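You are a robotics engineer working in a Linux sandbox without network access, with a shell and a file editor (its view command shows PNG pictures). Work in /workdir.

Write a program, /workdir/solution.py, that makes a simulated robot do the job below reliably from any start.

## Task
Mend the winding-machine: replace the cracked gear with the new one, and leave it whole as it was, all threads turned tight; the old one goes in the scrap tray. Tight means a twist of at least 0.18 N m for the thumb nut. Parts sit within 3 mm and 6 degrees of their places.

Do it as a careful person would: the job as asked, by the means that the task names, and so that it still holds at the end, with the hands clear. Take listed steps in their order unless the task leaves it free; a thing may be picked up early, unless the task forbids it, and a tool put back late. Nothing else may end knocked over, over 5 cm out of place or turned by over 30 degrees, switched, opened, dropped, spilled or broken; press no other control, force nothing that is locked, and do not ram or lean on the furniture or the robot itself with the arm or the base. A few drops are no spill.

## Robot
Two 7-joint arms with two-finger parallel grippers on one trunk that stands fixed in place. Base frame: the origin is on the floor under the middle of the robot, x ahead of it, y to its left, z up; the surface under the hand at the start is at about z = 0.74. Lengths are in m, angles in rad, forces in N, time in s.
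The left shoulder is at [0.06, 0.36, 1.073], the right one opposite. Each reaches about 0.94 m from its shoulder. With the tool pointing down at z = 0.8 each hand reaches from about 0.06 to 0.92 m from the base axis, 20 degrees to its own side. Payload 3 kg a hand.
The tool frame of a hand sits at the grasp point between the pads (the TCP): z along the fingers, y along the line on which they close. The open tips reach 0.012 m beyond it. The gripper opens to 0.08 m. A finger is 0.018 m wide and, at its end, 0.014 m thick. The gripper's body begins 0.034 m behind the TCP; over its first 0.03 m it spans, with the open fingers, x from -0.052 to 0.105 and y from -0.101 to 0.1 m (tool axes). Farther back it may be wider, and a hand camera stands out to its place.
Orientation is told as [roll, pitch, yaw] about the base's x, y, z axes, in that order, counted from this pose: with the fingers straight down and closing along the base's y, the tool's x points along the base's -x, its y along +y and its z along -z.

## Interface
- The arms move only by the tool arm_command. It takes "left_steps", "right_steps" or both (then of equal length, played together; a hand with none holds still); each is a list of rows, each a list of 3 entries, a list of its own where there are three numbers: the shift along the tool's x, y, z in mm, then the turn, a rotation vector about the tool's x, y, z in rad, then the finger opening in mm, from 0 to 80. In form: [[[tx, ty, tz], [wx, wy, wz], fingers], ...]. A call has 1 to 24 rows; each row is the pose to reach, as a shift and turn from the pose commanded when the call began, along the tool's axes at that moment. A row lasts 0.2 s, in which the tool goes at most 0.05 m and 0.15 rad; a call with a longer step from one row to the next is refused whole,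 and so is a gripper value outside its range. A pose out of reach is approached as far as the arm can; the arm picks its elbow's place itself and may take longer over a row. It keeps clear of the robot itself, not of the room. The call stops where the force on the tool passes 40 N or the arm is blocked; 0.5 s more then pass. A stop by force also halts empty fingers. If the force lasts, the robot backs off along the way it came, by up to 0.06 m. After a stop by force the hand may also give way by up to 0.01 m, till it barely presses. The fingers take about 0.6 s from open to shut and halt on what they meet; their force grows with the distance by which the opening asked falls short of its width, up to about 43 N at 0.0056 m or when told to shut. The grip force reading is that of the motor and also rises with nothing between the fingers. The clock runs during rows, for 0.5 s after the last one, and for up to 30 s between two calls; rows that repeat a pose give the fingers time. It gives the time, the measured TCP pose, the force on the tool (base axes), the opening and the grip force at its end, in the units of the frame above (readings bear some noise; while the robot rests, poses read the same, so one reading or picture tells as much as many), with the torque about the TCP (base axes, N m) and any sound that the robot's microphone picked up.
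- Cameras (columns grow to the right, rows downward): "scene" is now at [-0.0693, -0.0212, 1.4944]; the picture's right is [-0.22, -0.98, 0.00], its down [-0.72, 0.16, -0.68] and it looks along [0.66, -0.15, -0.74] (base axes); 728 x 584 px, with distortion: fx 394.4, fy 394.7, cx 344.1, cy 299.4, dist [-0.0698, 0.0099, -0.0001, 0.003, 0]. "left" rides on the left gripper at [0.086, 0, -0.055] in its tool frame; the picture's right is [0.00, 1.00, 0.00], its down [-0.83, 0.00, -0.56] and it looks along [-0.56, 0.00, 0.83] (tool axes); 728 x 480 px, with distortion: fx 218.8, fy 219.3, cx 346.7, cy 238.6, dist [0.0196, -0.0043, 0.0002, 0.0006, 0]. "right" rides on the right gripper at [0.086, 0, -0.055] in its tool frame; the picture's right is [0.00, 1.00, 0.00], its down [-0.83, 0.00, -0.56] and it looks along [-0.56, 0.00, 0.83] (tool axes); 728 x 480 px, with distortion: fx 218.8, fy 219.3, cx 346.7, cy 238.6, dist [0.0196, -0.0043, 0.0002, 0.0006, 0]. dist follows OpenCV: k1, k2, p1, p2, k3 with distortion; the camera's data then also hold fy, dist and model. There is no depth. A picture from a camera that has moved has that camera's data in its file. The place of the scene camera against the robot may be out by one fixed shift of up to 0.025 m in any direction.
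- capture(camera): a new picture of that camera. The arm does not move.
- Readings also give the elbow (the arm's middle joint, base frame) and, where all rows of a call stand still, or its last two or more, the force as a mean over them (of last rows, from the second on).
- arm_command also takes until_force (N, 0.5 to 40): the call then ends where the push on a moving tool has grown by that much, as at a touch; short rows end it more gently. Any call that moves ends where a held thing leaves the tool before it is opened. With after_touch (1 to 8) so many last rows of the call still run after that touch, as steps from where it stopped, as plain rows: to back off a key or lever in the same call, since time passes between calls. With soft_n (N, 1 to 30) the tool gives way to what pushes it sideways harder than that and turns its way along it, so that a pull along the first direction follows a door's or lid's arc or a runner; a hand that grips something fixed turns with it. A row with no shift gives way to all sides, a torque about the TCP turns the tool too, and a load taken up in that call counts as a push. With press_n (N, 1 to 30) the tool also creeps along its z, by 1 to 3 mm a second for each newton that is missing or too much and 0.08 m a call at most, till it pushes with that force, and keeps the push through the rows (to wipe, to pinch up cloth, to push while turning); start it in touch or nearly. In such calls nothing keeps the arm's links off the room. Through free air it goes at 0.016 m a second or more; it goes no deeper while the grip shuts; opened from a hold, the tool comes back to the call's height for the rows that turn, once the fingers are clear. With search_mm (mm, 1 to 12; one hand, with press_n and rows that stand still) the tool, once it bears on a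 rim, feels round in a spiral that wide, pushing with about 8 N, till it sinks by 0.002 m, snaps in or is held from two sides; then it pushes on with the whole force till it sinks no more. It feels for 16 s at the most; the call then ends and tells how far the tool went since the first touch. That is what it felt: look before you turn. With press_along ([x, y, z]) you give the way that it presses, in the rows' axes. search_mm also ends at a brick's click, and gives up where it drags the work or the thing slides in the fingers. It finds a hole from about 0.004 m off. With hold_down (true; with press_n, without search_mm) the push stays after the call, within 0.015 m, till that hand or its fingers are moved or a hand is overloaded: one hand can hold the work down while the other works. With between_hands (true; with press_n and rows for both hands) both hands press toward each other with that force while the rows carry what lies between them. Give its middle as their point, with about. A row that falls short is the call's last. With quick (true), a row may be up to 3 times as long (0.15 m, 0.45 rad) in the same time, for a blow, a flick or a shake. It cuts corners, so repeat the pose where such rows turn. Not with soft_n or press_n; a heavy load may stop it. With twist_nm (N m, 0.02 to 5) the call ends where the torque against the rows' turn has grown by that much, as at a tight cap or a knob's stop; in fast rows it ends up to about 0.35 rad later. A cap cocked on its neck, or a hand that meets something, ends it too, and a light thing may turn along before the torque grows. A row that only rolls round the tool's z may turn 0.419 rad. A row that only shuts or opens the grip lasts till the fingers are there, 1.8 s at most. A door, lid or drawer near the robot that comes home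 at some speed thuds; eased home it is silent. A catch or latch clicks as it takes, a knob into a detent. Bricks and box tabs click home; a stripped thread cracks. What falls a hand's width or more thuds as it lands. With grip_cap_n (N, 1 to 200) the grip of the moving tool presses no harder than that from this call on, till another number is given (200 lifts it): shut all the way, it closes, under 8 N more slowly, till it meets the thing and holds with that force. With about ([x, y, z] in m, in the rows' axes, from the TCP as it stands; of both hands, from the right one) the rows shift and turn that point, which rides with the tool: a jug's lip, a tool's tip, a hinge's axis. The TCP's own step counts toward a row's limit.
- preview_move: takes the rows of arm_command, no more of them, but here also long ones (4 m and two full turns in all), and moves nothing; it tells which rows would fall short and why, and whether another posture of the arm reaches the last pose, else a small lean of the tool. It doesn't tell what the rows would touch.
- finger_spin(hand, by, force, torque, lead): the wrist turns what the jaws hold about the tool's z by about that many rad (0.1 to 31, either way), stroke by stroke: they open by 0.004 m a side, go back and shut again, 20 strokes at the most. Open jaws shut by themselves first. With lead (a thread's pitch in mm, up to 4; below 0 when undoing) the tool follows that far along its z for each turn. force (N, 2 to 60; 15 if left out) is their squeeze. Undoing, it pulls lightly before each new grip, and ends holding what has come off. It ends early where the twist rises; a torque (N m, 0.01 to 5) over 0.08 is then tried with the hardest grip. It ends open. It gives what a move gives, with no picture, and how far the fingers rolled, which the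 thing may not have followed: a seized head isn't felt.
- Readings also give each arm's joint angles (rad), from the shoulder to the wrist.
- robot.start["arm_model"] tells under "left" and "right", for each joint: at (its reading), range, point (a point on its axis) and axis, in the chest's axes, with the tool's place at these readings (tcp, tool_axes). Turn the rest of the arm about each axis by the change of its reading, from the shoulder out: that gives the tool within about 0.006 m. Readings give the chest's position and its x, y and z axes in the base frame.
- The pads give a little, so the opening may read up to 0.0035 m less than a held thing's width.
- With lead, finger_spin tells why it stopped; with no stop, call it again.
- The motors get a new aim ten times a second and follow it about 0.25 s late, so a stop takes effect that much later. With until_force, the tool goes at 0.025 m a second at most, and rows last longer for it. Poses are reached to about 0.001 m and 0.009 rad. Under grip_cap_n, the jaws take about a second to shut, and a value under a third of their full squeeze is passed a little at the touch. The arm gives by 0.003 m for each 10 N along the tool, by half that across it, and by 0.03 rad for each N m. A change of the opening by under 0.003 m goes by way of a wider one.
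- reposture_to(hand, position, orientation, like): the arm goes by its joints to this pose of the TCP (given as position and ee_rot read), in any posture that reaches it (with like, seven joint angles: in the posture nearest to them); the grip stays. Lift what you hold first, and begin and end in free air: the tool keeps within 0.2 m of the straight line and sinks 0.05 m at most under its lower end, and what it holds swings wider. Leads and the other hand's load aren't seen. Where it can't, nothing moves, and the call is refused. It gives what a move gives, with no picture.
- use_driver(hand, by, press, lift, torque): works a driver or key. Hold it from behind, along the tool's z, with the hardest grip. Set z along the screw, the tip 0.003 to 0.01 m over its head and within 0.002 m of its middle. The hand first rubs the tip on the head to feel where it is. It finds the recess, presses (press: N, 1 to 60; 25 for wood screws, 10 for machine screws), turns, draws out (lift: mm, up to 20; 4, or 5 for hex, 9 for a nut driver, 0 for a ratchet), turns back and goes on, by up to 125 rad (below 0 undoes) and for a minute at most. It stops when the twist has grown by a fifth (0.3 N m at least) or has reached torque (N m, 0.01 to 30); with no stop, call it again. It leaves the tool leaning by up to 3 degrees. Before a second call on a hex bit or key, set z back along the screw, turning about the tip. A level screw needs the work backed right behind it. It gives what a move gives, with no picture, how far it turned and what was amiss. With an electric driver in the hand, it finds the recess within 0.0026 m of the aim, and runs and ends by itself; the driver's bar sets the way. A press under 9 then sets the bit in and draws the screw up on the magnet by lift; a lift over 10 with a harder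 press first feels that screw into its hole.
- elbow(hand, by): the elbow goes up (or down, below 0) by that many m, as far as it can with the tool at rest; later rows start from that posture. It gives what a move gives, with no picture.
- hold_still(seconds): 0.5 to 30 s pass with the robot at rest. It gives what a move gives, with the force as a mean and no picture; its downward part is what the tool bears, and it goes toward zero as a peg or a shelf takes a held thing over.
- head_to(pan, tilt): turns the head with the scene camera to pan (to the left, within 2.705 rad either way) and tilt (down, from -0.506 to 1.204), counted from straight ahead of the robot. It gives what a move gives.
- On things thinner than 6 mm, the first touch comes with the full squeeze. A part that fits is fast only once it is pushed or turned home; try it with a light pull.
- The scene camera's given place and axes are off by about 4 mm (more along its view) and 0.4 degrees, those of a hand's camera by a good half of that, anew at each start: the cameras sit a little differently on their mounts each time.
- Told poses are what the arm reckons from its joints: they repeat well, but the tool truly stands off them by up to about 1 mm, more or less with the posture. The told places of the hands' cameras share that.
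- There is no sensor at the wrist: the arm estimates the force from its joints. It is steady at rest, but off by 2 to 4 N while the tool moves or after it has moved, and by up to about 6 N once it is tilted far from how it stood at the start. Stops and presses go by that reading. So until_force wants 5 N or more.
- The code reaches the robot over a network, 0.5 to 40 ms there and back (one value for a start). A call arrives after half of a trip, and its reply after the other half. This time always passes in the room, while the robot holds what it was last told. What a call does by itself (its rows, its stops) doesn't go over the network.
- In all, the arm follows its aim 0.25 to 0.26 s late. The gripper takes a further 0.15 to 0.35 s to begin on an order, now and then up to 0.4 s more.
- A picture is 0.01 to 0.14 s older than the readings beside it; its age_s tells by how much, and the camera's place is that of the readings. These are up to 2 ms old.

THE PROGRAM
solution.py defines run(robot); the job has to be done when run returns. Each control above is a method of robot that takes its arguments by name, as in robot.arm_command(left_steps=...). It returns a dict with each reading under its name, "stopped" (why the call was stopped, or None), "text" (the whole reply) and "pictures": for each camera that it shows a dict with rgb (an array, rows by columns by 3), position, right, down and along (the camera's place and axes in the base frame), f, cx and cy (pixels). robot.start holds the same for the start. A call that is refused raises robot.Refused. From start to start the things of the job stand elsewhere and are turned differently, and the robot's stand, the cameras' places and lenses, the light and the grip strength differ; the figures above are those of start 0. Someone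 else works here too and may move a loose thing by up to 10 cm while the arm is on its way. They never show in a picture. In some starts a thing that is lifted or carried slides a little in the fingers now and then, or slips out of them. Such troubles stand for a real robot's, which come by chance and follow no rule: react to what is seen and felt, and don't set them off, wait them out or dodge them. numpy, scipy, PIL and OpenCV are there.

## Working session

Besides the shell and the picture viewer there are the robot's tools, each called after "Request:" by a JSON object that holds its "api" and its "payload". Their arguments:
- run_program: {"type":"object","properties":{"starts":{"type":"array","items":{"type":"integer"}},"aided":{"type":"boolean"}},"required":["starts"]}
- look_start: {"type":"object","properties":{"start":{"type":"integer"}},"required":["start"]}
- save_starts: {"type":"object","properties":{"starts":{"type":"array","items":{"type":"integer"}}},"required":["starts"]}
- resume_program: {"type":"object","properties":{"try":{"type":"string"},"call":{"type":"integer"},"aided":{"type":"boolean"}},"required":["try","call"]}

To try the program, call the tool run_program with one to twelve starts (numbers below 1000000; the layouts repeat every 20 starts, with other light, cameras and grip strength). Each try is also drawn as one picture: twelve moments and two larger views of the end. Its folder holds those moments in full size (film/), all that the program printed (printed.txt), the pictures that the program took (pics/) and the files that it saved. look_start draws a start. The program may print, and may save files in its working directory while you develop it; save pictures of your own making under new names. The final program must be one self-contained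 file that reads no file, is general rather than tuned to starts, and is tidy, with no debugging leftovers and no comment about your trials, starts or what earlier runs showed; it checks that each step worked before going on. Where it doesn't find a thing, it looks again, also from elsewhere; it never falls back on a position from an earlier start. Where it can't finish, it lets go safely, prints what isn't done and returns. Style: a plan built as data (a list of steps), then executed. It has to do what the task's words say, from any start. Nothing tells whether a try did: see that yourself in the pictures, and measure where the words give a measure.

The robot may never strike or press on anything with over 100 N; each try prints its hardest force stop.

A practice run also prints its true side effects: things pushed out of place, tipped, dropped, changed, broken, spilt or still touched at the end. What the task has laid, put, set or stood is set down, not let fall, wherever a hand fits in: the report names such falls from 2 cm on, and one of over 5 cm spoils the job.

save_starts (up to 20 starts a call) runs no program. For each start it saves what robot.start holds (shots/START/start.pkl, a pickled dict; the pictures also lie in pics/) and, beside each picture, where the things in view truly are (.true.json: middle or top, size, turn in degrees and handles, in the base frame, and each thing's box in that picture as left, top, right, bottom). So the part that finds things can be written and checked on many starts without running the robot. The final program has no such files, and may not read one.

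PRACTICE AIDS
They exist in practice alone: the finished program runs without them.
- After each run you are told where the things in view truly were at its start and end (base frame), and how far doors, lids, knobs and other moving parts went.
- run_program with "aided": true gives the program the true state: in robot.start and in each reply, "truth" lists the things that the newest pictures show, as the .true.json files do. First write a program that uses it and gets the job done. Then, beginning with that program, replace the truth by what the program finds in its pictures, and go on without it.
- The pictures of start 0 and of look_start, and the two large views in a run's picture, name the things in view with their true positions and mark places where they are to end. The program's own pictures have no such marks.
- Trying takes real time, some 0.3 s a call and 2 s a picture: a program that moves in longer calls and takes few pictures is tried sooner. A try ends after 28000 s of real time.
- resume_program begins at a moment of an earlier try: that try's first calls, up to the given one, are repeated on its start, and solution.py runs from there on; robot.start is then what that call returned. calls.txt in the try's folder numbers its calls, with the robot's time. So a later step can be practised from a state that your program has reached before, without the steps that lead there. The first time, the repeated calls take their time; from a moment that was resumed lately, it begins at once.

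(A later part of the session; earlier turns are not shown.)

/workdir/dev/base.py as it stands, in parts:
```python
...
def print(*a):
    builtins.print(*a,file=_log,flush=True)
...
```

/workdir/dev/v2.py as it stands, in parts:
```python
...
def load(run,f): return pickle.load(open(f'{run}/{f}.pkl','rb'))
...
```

View /workdir/start0/pics/000_scene.png

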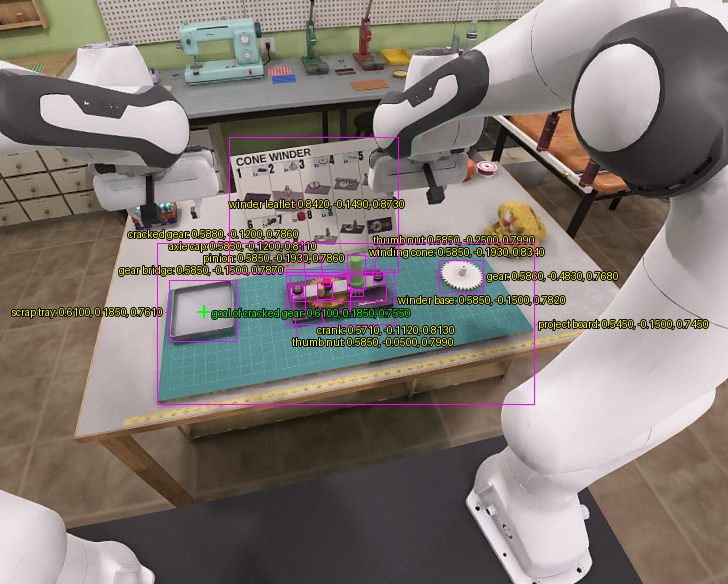

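View /workdir/v/m.png

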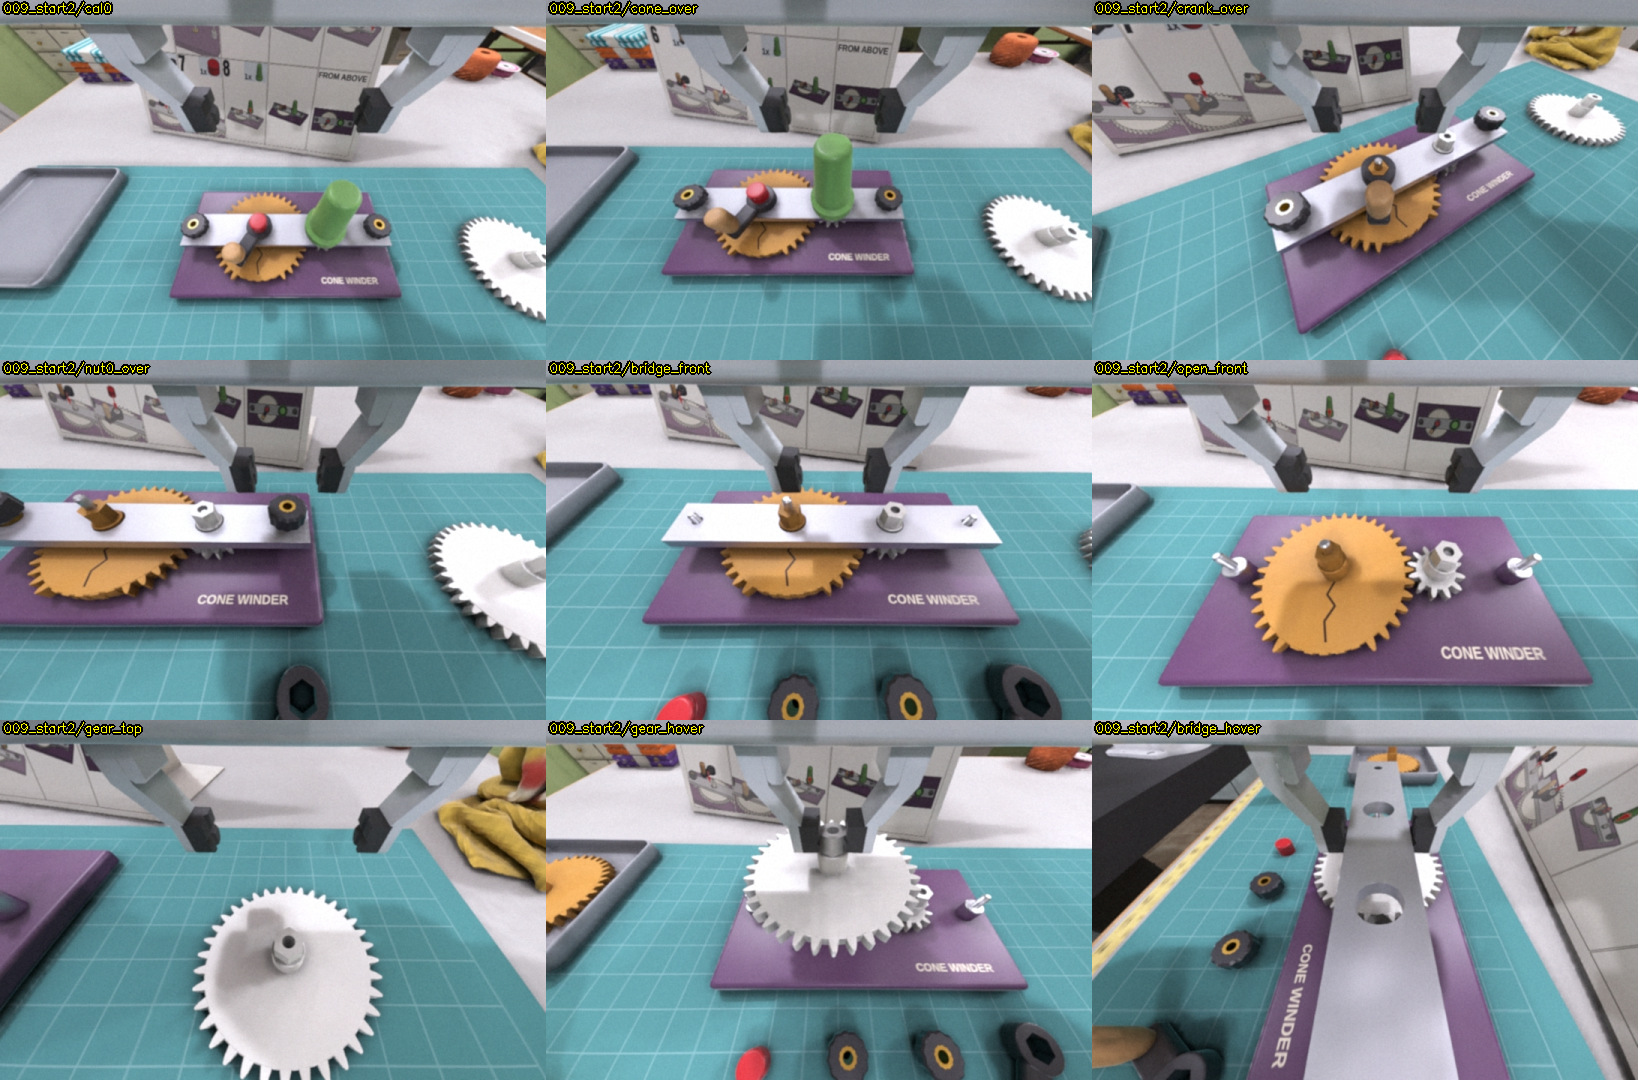

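```bash
cd /workdir; cat dev/t8.py dev/t10.py dev/t11.py; python - <<'E'
import pickle,json
s=pickle.load(open('shots/3/start.pkl','rb'))
print(s.keys()); print(s['pictures']['scene'].keys()); print(json.dumps(s['arm_model']['right'])[:1500])
import glob
f=glob.glob('shots/3/pics/*scene*true.json')[0]
t=json.load(open(f)); 
for x in (t['things'] if isinstance(t,dict) else t): print(x)
E
```

```text
exec(open('dev/v2.py').read())
rng=np.random.default_rng(1)
for f,name,kind,z in [('cone_over','winding cone',CONE,.793),('cone_park','winding cone',CONE,.751),('cap_over','axle cap',CAP,.805),('cap_park','axle cap',CAP,.751),('crank_over','crank',CRANK,.792),('crank_park','crank',CRANK,.751),('nut0_over','thumb nut',NUT,.791),('nut1_over','thumb nut',NUT,.791),('nut0_park','thumb nut',NUT,.751),('bridge_over','gear bridge',BRIDGE,.783),('bridge_park','gear bridge',BRIDGE,.751),('open_front','cracked gear',CRACKED_GEAR,.769),('gear_top','gear',NEW_GEAR,.751),('bare_front','pinion',PINION,.769),('open_front','pinion',PINION,.769)]:
    E=[];S=[];W=[];t=0
    for run in RUNS:
        v=V(run,f); G=TT(v,name,z,180 if kind in (CRANK,BRIDGE) else 90)
        if kind is CRANK: G=G@pose(.0164,0,.001,pitch=-4*DEG)
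        if kind is CRACKED_GEAR: G=G@pose(-.003)
        t0=time.time(); m=match([v],kind.marks,nudged(G,np.r_[rng.normal(0,.0012,2),0],(0,0,rng.normal(0,.01)))); t+=time.time()-t0
        d=np.concatenate(gap(G,m.frame))*1000; E.append(d[[0,1,5]]); S.append(m.share)
        W.append(max(match([v],kind.marks,nudged(G,(.016*np.cos(a),.016*np.sin(a),0))).share*(1) for a in rng.uniform(0,7,2)))
    print(f.ljust(11),name[-8:].ljust(8),'mean',np.mean(E,0),'max',np.abs(E).max(0),'share',np.sort(S)[[0,1,5,-1]],'wrong',np.sort(W)[-3:],'%.2fs'%(t/11))
exec(open('dev/v2.py').read())
print('hex')
for f,name,z in [('nut0_over','pinion',.769),('bridge_over','pinion',.769),('bridge_front','pinion',.769),('hubs_top','pinion',.769),('gear_top','gear',.751),('gear_pre','gear',.751),('hubs_top','gear',.769),('bridge_done','gear',.769),('gear_done','gear',.769),('open_front','cracked gear',.769)]:
    E=[]
    for run in RUNS:
        if not os.path.exists(f'{run}/{f}.pkl'): continue
        v=V(run,f)
        if not tr(v.p,name): continue
        G=TT(v,name,None)
        if abs(G[2,3]-z)>.002: continue
        G[2,3]=z
        if name=='cracked gear': G=G@pose(-.003)
        y=hexagon_yaw(v,G,np.arange(0,60,.5)*DEG); E.append(wrapped(y-yaw_of(G),60*DEG)/DEG)
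    print(f,name,np.array(E))
print('held')
HELD=(1*MM,.3*MM,3*MM,.02,.15,.1)
for f,kind in [('cone_grip',CONE),('cap_up',CAP),('crank_grip',CRANK),('nut0_up',NUT),('nut1_up',NUT),('bridge_up',BRIDGE),('bridge_hover',BRIDGE),('gear_hover',NEW_GEAR)]:
    E=[]
    for run in RUNS:
        if not os.path.exists(f'{run}/{f}.pkl'): continue
        v=V(run,f); G=pose(z=-kind.grip,pitch=-3*DEG*(kind is CRANK)); m=match([v.within(v.hand)],kind.marks,G,HELD,(12,8,5,3,2,2)); E.append(np.r_[np.concatenate(gap(G,m.frame))*1000,m.share])
    E=np.array(E); np.set_printoptions(precision=1); print(f,'x',E[:,0],'z',E[:,2],'pitch',E[:,4].round(),'share',(E[:,6]*100).round())
exec(open('dev/v2.py').read())
GOOD=[r for r in RUNS if not r.endswith(('start7','start2'))]; ims=[]
def H(r,f): v=V(r,f); return v.within(v.hand)
def G(r,fs,name,z,yaw=90,off=np.eye(4),doubt=STANDING):
    vs=[V(r,f) for f in fs]; return [vs,TT(vs[0],name,z,yaw)@off,doubt]
nut=lambda s:[([lathe((s[0],s[1]),(s[2],s[3]),(s[8],16))],DARKER),([lathe((s[4],s[5]))],BRIGHTER),([lathe((s[6],s[7]))],DARKER)]
g=[[[H(r,f)],pose(z=-.015),(.0001,.0003,.0005,.01,.01,.001)] for r in GOOD for f in['nut0_up','nut1_up']]+[G(r,['nut0_park','nut1_park','bridge_park'],'thumb nut',.751) for r in GOOD]+[G(r,['nut0_over','cap_park','cone_over'],'thumb nut',.791) for r in GOOD]
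s,F=refit(g,nut,[12.9,6,12.9,15,5.55,16.2,3,16.2,12]); offs(g,F,slice(0,18)); offs(g,F,slice(18,None)); show(ims,g,F,nut(s),[(0,0),(7,0),(20,0),(30,0)])
cap=lambda s:[([lathe((s[0],s[5]),(s[1],s[2]),(s[3],s[4]))],(RED,))]
g=[[[H(r,'cap_up')],pose(z=-.0145),(.0005,.0003,.0005,.01,.01,.001)] for r in GOOD]+[G(r,['cap_park','nut1_park','bridge_park'],'axle cap',.751) for r in GOOD]+[G(r,['cap_over','cal1','cal3','cone_over'],'axle cap',.805,doubt=(.003,.003,.001,.01,.01,.001)) for r in GOOD]
s,F=refit(g,cap,[8.8,8.8,12,8,13,0]); offs(g,F,slice(0,9)); offs(g,F,slice(9,18));offs(g,F,slice(18,None)); show(ims,g,F,cap(s),[(0,0),(20,0)])
cone=lambda s:[([lathe((s[0],0),(s[0],s[1])),lathe((s[2],10),(s[3],76),(s[4],79.5),(s[5],s[6]))],(GREEN,))]
g=[G(r,['cone_grip','cone_over','cal0','cal1','cal2','cal3'],'winding cone',.793,doubt=(.003,.003,.001,.01,.01,.001)) for r in GOOD]+[G(r,['cone_park','cap_park'],'winding cone',.751) for r in GOOD]
s,F=refit(g,cone,[22,13.4,18,13.5,12.9,11,81.6]); offs(g,F,slice(0,9)); show(ims,g,F,cone(s),[(0,0),(4,0)])
def crank(s):
    h=[lathe((s[0]*s[11],s[1]-3),(s[0],s[1]),(s[0],s[2]),(s[0]*.9,s[12]),(s[0]*.6,s[3]),x=s[4])]
    return [(h,UNLIKE),([lathe((s[5],s[6])),block((s[7],0),(-s[8],s[8]),(s[13],s[9]),1.5)],DARKER,h),([lathe((8.3,s[10]),sides=6,phase=90*DEG)],UNLIKE,h)]
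off=pose(.0164,0,.001,pitch=-4*DEG)
g=[[[H(r,'crank_grip')],pose(z=-.013,pitch=-3*DEG),(.0007,.0003,.0007,.01,.03,.05)] for r in GOOD]+[G(r,['crank_park','nut0_park','nut1_park','nut0_over','bridge_park'],'crank',.751,180,off) for r in GOOD]+[G(r,['crank_over','cap_park'],'crank',.792,180,off,(.003,.003,.001,.03,.03,.1)) for r in GOOD]
s,F=refit(g,crank,[8,14,35,40,-34.6,14,10.3,-42.4,8,9,11.2,.85,38.3,2],sprior=[1]*11+[.1,1,2],reaches=(6,4,3,2,2,2)); offs(g,F,slice(0,9)); offs(g,F,slice(9,18));offs(g,F,slice(18,None)); show(ims,g,F,crank(s),[(0,0),(4,0),(10,4),(20,0)])
def gear(s):
    t=np.array([(r,k*w,z) for r,w in[(49,s[1]),(53.5,s[2]),(s[3],s[4])] for k in(-1,1) for z in(s[5],s[6])])*MM
    return [([lathe((s[0],s[5]),(s[0],s[6]),sides=72)]+[placed(pose(yaw=k*10*DEG),t) for k in range(36)],(LIGHT,DARK))]
R9=[r for r in GOOD if '009' in r and not r.endswith('t8')]
g=[[[H(r,'gear_hover')],pose(z=-.0365),(.001,.0003,.0007,.01,.03,.05)] for r in R9]+[G(r,['gear_top','gear_pre'],'gear',.751) for r in R9]
s,F=refit(g,gear,[50.1,2.9,1.85,56.25,.6,0,9.1]); offs(g,F,slice(0,5)); offs(g,F,slice(5,None)); show(ims,g,F,gear(s),[(0,0),(3,0),(6,1)])
sheet(ims,4)
dict_keys(['stopped', 'text', 'time_s', 'left_position', 'left_ee_rot', 'left_ft_force', 'left_wrist_torque', 'left_gripper_width', 'left_grip_force', 'left_joint angles', 'left_elbow', 'right_position', 'right_ee_rot', 'right_ft_force', 'right_wrist_torque', 'right_gripper_width', 'right_grip_force', 'right_joint angles', 'right_elbow', 'chest position', 'chest axes', 'head pan, tilt', 'pictures', 'arm_model'])
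dict_keys(['position', 'right', 'down', 'along', 'f', 'cx', 'cy', 'fy', 'dist', 'model', 'age_s', 'rgb'])
{"at": [-0.01257, -0.38415, 0.01239, 2.58693, 0.00628, 0.94091, -0.00489], "range": [[-2.86234, 2.86234], [-1.72788, 1.72788], [-2.86234, 2.86234], [0.10472, 3.03687], [-2.86234, 2.86234], [-0.57596, 3.12414], [-3.64774, 2.07694]], "point": [[0.06, -0.36, 0.0], [0.06, -0.36, 0.0], [-0.0584, -0.3585, 0.293], [0.0181, -0.3585, 0.3239], [0.3766, -0.3596, 0.1636], [0.3766, -0.3596, 0.1636], [0.4644, -0.3599, 0.0564]], "axis": [[0.0, 0.0, 1.0], [0.0125, 0.9999, 0.0], [-0.3747, 0.0047, 0.9271], [0.001, 1.0, -0.0046], [0.8068, -0.0035, -0.5908], [0.0047, 1.0, 0.0004], [-0.0022, 0.0004, -1.0]], "slides": [false, false, false, false, false, false, false], "tcp": [0.4642, -0.3599, -0.0436], "tool_axes": [[-1.0, -0.0002, 0.0022], [-0.0002, 1.0, 0.0004], [-0.0022, 0.0004, -1.0]]}
{'name': 'pinion', 'centre': [0.635, -0.293, 0.786], 'size': [0.041, 0.041, 0.035], 'yaw': -75.0, 'tilt': 0, 'foot_top_z': [0.769, 0.804], 'box': [384, 296, 396, 299]}
{'name': 'gear', 'centre': [0.639, -0.571, 0.768], 'size': [0.113, 0.113, 0.035], 'yaw': 121.0, 'tilt': 0, 'foot_top_z': [0.751, 0.786], 'box': [454, 273, 491, 298]}
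{'name': 'gear bridge', 'centre': [0.635, -0.25, 0.787], 'size': [0.232, 0.036, 0.008], 'yaw': -90.0, 'tilt': 0, 'foot_top_z': [0.783, 0.791], 'box': [336, 283, 415, 303]}
{'name': 'crank', 'centre': [0.621, -0.212, 0.813], 'size': [0.055, 0.028, 0.04], 'yaw': 150.0, 'tilt': 3, 'foot_top_z': [0.791, 0.834], 'box': [359, 288, 370, 302]}
{'name': 'winding cone', 'centre': [0.635, -0.293, 0.834], 'size': [0.044, 0.045, 0.082], 'yaw': -75.0, 'tilt': 0, 'foot_top_z': [0.793, 0.875], 'box': [383, 266, 398, 295]}
{'name': 'axle cap', 'centre': [0.635, -0.22, 0.811], 'size': [0.018, 0.018, 0.013], 'yaw': -90.0, 'tilt': 0, 'foot_top_z': [0.805, 0.818], 'box': [363, 284, 369, 292]}
{'name': 'thumb nut', 'centre': [0.635, -0.15, 0.799], 'size': [0.026, 0.026, 0.016], 'yaw': -90.0, 'tilt': 0, 'foot_top_z': [0.791, 0.807], 'box': [338, 290, 347, 298]}
{'name': 'thumb nut', 'centre': [0.635, -0.35, 0.799], 'size': [0.026, 0.026, 0.016], 'yaw': -90.0, 'tilt': 0, 'foot_top_z': [0.791, 0.807], 'box': [404, 281, 413, 289]}
{'name': 'cracked gear', 'centre': [0.638, -0.22, 0.786], 'size': [0.113, 0.108, 0.035], 'yaw': -90.0, 'tilt': 0, 'foot_top_z': [0.769, 0.804], 'box': [348, 283, 384, 312]}
{'name': 'scrap tray', 'top': [0.66, 0.085, 0.755], 'size': [0.14, 0.15], 'yaw': -90.0}
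{'name': 'project board', 'centre': [0.595, -0.25, 0.745], 'size': [0.86, 0.33, 0.011], 'yaw': -90.0, 'tilt': 0, 'foot_top_z': [0.74, 0.751], 'box': [227, 261, 539, 386]}
{'name': 'winder base', 'centre': [0.635, -0.25, 0.782], 'size': [0.25, 0.13, 0.062], 'yaw': -90.0, 'tilt': 0, 'foot_top_z': [0.751, 0.813], 'box': [330, 279, 422, 322]}
{'name': 'scrap tray', 'centre': [0.66, 0.085, 0.761], 'size': [0.15, 0.16, 0.02], 'yaw': -90.0, 'tilt': 0, 'foot_top_z': [0.751, 0.771], 'box': [235, 286, 290, 335]}
```

```bash
cd /workdir; cat dev/e7.py | head -70; grep -v '^   T' runs/008_start1/log.txt | cut -c1-260 | tail -75; grep -h 'cap pull\|cap up' runs/009*/log.txt | cut -c1-220
```

```text
def nut(a,tag):
    o=a.o; print(tag,o['time_s'],'yaw %.1f'%np.degrees(a.e[2]),'tz',a.t[2],'w',a.w,[(t['yaw']) for t in truth(o,'thumb nut') if t['centre'][2]>0.78],[(t['centre'][:2],t['yaw']) for t in truth(o,'winder base')],[l[:150] for l in o['text'].split('\n') if not l.startswith(('left','right','chest','head','time_s','stops'))])
def run(robot):
    a=Arm(robot,'right'); a.g=0
    B=np.array([0.5342,-0.0997,0])
    A=B+[0,0.03,0]; N=B+[0,-0.1,0]
    for i in range(6):
        a.go(R=a.cR@Rot.from_rotvec([0,0,0.02]).as_matrix(),hold=2); nut(a,'step')
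        if abs(a.t[2])>0.7: break
    for i in range(7):
        a.go(R=a.cR@Rot.from_rotvec([0,0,-0.04]).as_matrix(),hold=2); nut(a,'back')
    roll(a,-0.7,0); nut(a,'loose')
    o=robot.finger_spin(hand='right',by=2.5,lead=1.0,force=20,torque=0.3); a.take(o); a.sync(); nut(a,'spin'); a.g=35
    grip(a,0)
    for i in range(3):
        a.go(R=a.cR@Rot.from_rotvec([0,0,0.02]).as_matrix(),hold=2); nut(a,'step')
    roll(a,-0.7,0); nut(a,'loose')
    a.go(R=a.cR@Rot.from_rotvec([0,0,1.2]).as_matrix(),w=0.05,twist_nm=0.3); nut(a,'slow')
    a.go(R=a.cR@Rot.from_rotvec([0,0,0.4]).as_matrix(),w=0.02,twist_nm=0.3); nut(a,'slow')
    a.go(R=a.cR@Rot.from_rotvec([0,0,0.4]).as_matrix(),w=0.02,twist_nm=0.3); nut(a,'slow')
    grip(a,35); a.go(xy(N,0.85)); yaw_to(a,0)
    pick(a,[0.4349,-0.1703],0.7645,-0.52,44,'crank')
    a.go(xy(A,0.85),rot(-0.52+np.radians(7))); a.go(xy(A,0.835)); a.snap('crank_hover'); tl(a.o,'crank','gear')
    probe(a,A,0.824,0.8065,[(0,0)],'crank',yaws=[4,8])
    search(a,A,0.824,0.8065,(1.5,1.5),'crank'); tl(a.o,'gear')
    a.go(xy(A,0.8075),rot(-0.52),w=0.05); tl(a.o,'crank','gear','pinion')
    grip(a,44); a.go(xy(A,0.85)); a.snap('crank_done'); tl(a.o,'crank','gear','pinion')
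    pick(a,[0.4252,-0.0245],0.7655,0,34,'cap',up=0.855)
    a.go(xy(A,0.855),rot(0)); a.go(xy(A,0.84)); a.snap('cap_hover')
    search(a,A,0.831,0.8195,(1.5,1.5),'axle cap',press=15)
    a.go(hold=8,press_n=25); brief(a,'press'); tl(a.o,'axle cap')
    a.go(xy(A,0.8205),hold=2); brief(a,'relax'); tl(a.o,'axle cap')
    grip(a,34); a.go(xy(A,0.86)); a.snap('cap_done'); tl(a.o,'axle cap','crank','winder base')
    a.go(xy(A,0.89))
    pick(a,[0.3955,0.1203],0.808,0,50,'cone',up=0.90)
    P=B+[0,-0.0426,0]
    a.go(xy(P,0.90)); a.go(xy(P,0.875)); a.snap('cone_hover')
    probe(a,P,0.866,0.85,[(0,0),(1.3,0)],'winding cone',yaws=[5,10]); tl(a.o,'pinion')
    search(a,P,0.866,0.85,(1.5,1.5),'winding cone')
    grip(a,50); a.go(xy(P,0.92)); a.snap('cone_done'); tl(a.o,'winding cone','pinion','crank')
step 407.8 yaw 117.3 tz 0.11 w 0.0246 [40.0] [([0.534, -0.1], -90.0)] []
step 408.9 yaw 116.4 tz 0.02 w 0.0246 [39.0] [([0.534, -0.1], -90.0)] []
step 410.1 yaw 115.3 tz 0.14 w 0.0246 [39.0] [([0.534, -0.1], -90.0)] []
step 411.2 yaw 113.9 tz 0.05 w 0.0246 [37.0] [([0.534, -0.1], -90.0)] []
step 412.3 yaw 113.0 tz -0.01 w 0.0246 [37.0] [([0.534, -0.1], -90.0)] []
step 413.4 yaw 111.7 tz 0.07 w 0.0246 [36.0] [([0.534, -0.1], -90.0)] []
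back 414.5 yaw 113.6 tz -0.14 w 0.0246 [38.0] [([0.534, -0.1], -90.0)] []
back 415.7 yaw 116.0 tz -0.21 w 0.0246 [40.0] [([0.534, -0.1], -90.0)] []
back 416.8 yaw 118.4 tz -0.12 w 0.0246 [42.0] [([0.534, -0.1], -90.0)] []
back 417.9 yaw 120.8 tz -0.19 w 0.0246 [45.0] [([0.534, -0.1], -90.0)] []
back 419.0 yaw 123.0 tz -0.2 w 0.0246 [47.0] [([0.534, -0.1], -90.0)] []
back 420.1 yaw 125.2 tz -0.22 w 0.0246 [49.0] [([0.534, -0.1], -90.0)] []
back 421.2 yaw 127.4 tz -0.19 w 0.0246 [51.0] [([0.534, -0.1], -90.0)] []
loose 422.2 yaw 167.9 tz -0.03 w 0.0246 [92.0] [([0.534, -0.1], -90.0)] []
spin 430.5 yaw 24.5 tz -0.05 w 0.0394 [26.0] [([0.534, -0.1], -90.0)] ['fingers rolled: 2.496', 'strokes: 2']
step 432.7 yaw 23.8 tz 0.18 w 0.0252 [26.0] [([0.534, -0.1], -90.0)] []
step 433.9 yaw 22.5 tz 0.22 w 0.0252 [25.0] [([0.534, -0.1], -90.0)] []
step 435.0 yaw 21.3 tz -0.03 w 0.0252 [25.0] [([0.534, -0.1], -90.0)] []
loose 435.9 yaw 61.2 tz 0.03 w 0.0252 [65.0] [([0.534, -0.1], -90.0)] []
slow 441.7 yaw 9.1 tz -0.29 w 0.0246 [25.0] [([0.534, -0.1], -90.0)] ['stopped in row 19 (right hand): the torque grew by the amount asked; the commanded pose is now the measured one']
slow 442.7 yaw 8.3 tz -0.01 w 0.0246 [24.0] [([0.534, -0.1], -90.0)] ['stopped in row 3 (right hand): the torque grew by the amount asked; the commanded pose is now the measured one']
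slow 443.7 yaw 7.8 tz -0.33 w 0.0246 [23.0] [([0.534, -0.1], -90.0)] ['stopped in row 3 (right hand): the torque grew by the amount asked; the commanded pose is now the measured one']
crank grip t 452.6 [ 0.4353 -0.1716  0.7649] yaw -0.512 f [0.4 0.7 0.7] tz -0.01 w 0.0275 ['stops so far: 1, the hardest at 40 N']
crank off (0, 0) 0 above home -0.1 t 460.3 [ 0.5344 -0.0706  0.8064] yaw -0.393 f [-0.2 -0.1  1.4] tz -0.18 w 0.0275 ['stops so far: 1, the hardest at 40 N', 'stopped in row 11 (right hand): the force on the tool change']
crank off (0, 0) 4 above home 10.0 t 463.9 [ 0.5339 -0.0691  0.8165] yaw -0.328 f [-0.5  0.3  0.9] tz -0.06 w 0.0275 ['stops so far: 1, the hardest at 40 N', 'stopped in row 7 (right hand): the force on the tool changed']
crank off (0, 0) 8 above home 10.2 t 467.3 [ 0.5337 -0.0694  0.8167] yaw -0.262 f [-0.8  0.4 -1.3] tz -0.03 w 0.0275 ['stops so far: 1, the hardest at 40 N', 'stopped in row 7 (right hand): the force on the tool changed']
crank search (1.5, 1.5) above home -0.6 t 472.7 [ 0.5352 -0.0698  0.8059] yaw -0.389 f [-0.2  0.3  0.7] tz 0.04 w 0.0275 ['the right tool went since the first touch: [-0.0005, -0.001, -0.0102]', 'stops so far: 1, the hardest at 40 N', 'stopped in row 4 (right 
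cap grip t 479.6 [ 0.4253 -0.0245  0.7655] yaw 0.001 f [0.1 0.9 1. ] tz -0.08 w 0.0168 ['stops so far: 1, the hardest at 40 N']
axle cap search (1.5, 1.5) above home -1.2 t 487.5 [ 0.5341 -0.07    0.8183] yaw 0.003 f [-0.8  1.9  0.2] tz 0.11 w 0.0168 ['the right tool went since the first touch: [-0.002, -0.0018, -0.008]', 'heard: snap', 'stops so far: 1, the hardest at 40 N', 'stopped 
press t 489.9 [ 0.5343 -0.0702  0.8178] yaw 0.003 f [-9.7 -4.7 25.8] tz 0.15 w 0.0165 ['stops so far: 1, the hardest at 40 N']
relax t 491.0 [ 0.5344 -0.0702  0.8178] yaw 0.003 f [-7.3 -3.  19.1] tz 0.14 w 0.0165 ['stops so far: 1, the hardest at 40 N']
cone grip t 499.0 [0.3952 0.1206 0.7985] yaw -0.001 f [-0.6  0.8  4.5] tz -0.1 w 0.031 ['stops so far: 1, the hardest at 40 N']
winding cone off (0, 0) 0 above home 1.5 t 505.5 [ 0.5342 -0.1426  0.8515] yaw -0.001 f [-1.2 -0.3  0.9] tz -0.14 w 0.031 ['stops so far: 1, the hardest at 40 N', 'stopped in row 5 (right hand): the force on the tool changed']
winding cone off (1.3, 0) 0 above home 1.7 t 509.8 [ 0.5359 -0.1417  0.8517] yaw -0.001 f [-0.5 -1.2  0.9] tz -0.02 w 0.031 ['stops so far: 1, the hardest at 40 N', 'stopped in row 10 (right hand): the force on the tool change']
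winding cone off (0, 0) 5 above home 1.4 t 514.0 [ 0.5342 -0.1422  0.8514] yaw 0.087 f [0.2 0.  0.7] tz -0.14 w 0.031 ['stops so far: 1, the hardest at 40 N', 'stopped in row 10 (right hand): the force on the tool change']
winding cone off (0, 0) 10 above home 1.5 t 518.4 [ 0.5342 -0.1423  0.8515] yaw 0.175 f [0.  0.9 1.1] tz 0.01 w 0.0313 ['stops so far: 1, the hardest at 40 N', 'stopped in row 10 (right hand): the force on the tool change']
winding cone search (1.5, 1.5) above home 0.8 t 536.3 [ 0.533  -0.1405  0.8508] yaw -0.002 f [ 0.6 -0.4  1.5] tz -0.01 w 0.0313 ['the right tool went since the first touch: [-0.0029, 0.0005, -0.0009]', 'stops so far: 1, the hardest at 40 N', 'stopped in row 4 
cap pull t 32.7 p [ 0.4854 -0.0702  0.8196] e [0.002, -0.002, -0.519] f [ 2.  -1.5 -3.6] tq [-0.07, 0.14, -0.04] w 0.0168 gf 37.2 []
cap up t 34.0 p [ 0.4851 -0.0688  0.8554] e [0.002, -0.002, -0.519] f [ 0.3  0.9 -0.8] tq [-0.08, 0.1, -0.14] w 0.0168 gf 36.8 ['heard: pop']
cap pull t 31.7 p [ 0.5849 -0.2201  0.8193] e [0.002, 0.007, -0.52] f [ 3.1  0.8 -5.4] tq [-0.03, 0.13, 0.07] w 0.0168 gf 36.5 []
cap up t 33.0 p [ 0.5854 -0.2207  0.8541] e [0.0, 0.007, -0.522] f [ 3.   1.5 -0.4] tq [-0.18, 0.21, -0.06] w 0.0168 gf 35.9 ['heard: pop']
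cap pull t 28.4 p [ 0.6353 -0.1201  0.8227] e [0.0, -0.002, -0.52] f [-1.6 -1.  -0.3] tq [0.13, -0.21, -0.02] w 0.0168 gf 42.2 ['heard: pop']
cap up t 29.7 p [ 0.6348 -0.1202  0.8548] e [0.0, -0.002, -0.52] f [-1.2 -0.5  0.1] tq [0.12, -0.03, -0.1] w 0.0168 gf 41.9 []
cap pull t 28.8 p [ 0.5846 -0.12    0.8222] e [0.0, 0.003, -0.52] f [-1.5 -3.1  0.5] tq [0.07, -0.11, 0.04] w 0.0168 gf 40.1 ['heard: pop']
cap up t 30.1 p [ 0.5847 -0.1196  0.8544] e [0.002, 0.003, -0.52] f [-0.1 -1.7  0.2] tq [0.16, -0.04, 0.24] w 0.0168 gf 40.4 []
cap pull t 28.5 p [ 0.484  -0.1204  0.8195] e [0.0, -0.005, -0.522] f [-0.8 -4.5 -6.2] tq [0.04, -0.05, 0.1] w 0.0166 gf 38.7 []
cap up t 29.9 p [ 0.484  -0.12    0.8548] e [0.002, -0.004, -0.524] f [ 0.4 -1.3 -0.6] tq [0.02, 0.01, 0.13] w 0.0166 gf 38.7 ['heard: pop']
cap pull t 30.4 p [ 0.5351 -0.17    0.8217] e [0.002, 0.005, -0.518] f [-0.5  0.  -0.2] tq [0.03, -0.02, -0.04] w 0.0168 gf 37.5 ['heard: pop']
cap up t 31.7 p [ 0.5353 -0.1705  0.8548] e [0.002, 0.005, -0.518] f [-0.4  0.8 -1.9] tq [-0.08, -0.04, -0.2] w 0.0168 gf 36.8 []
cap pull t 31.8 p [ 0.6835 -0.1193  0.8205] e [0.003, 0.0, -0.524] f [ 4.1  4.1 -4.6] tq [-0.08, 0.04, 0.04] w 0.0166 gf 37.9 []
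cap up t 33.1 p [ 0.683  -0.1211  0.8554] e [0.002, 0.0, -0.525] f [ 1.2  1.  -0.5] tq [-0.17, 0.09, -0.1] w 0.0166 gf 37.8 ['heard: pop']
cap pull t 29.3 p [ 0.6349 -0.1698  0.8205] e [0.004, 0.0, -0.527] f [ 3.2  2.2 -5. ] tq [0.46, -0.27, 0.03] w 0.0165 gf 36.8 []
cap up t 30.6 p [ 0.6341 -0.1712  0.8551] e [0.002, 0.0, -0.529] f [-1.9 -2.6  1.6] tq [0.45, -0.01, -0.04] w 0.0165 gf 37.0 ['heard: pop']
```

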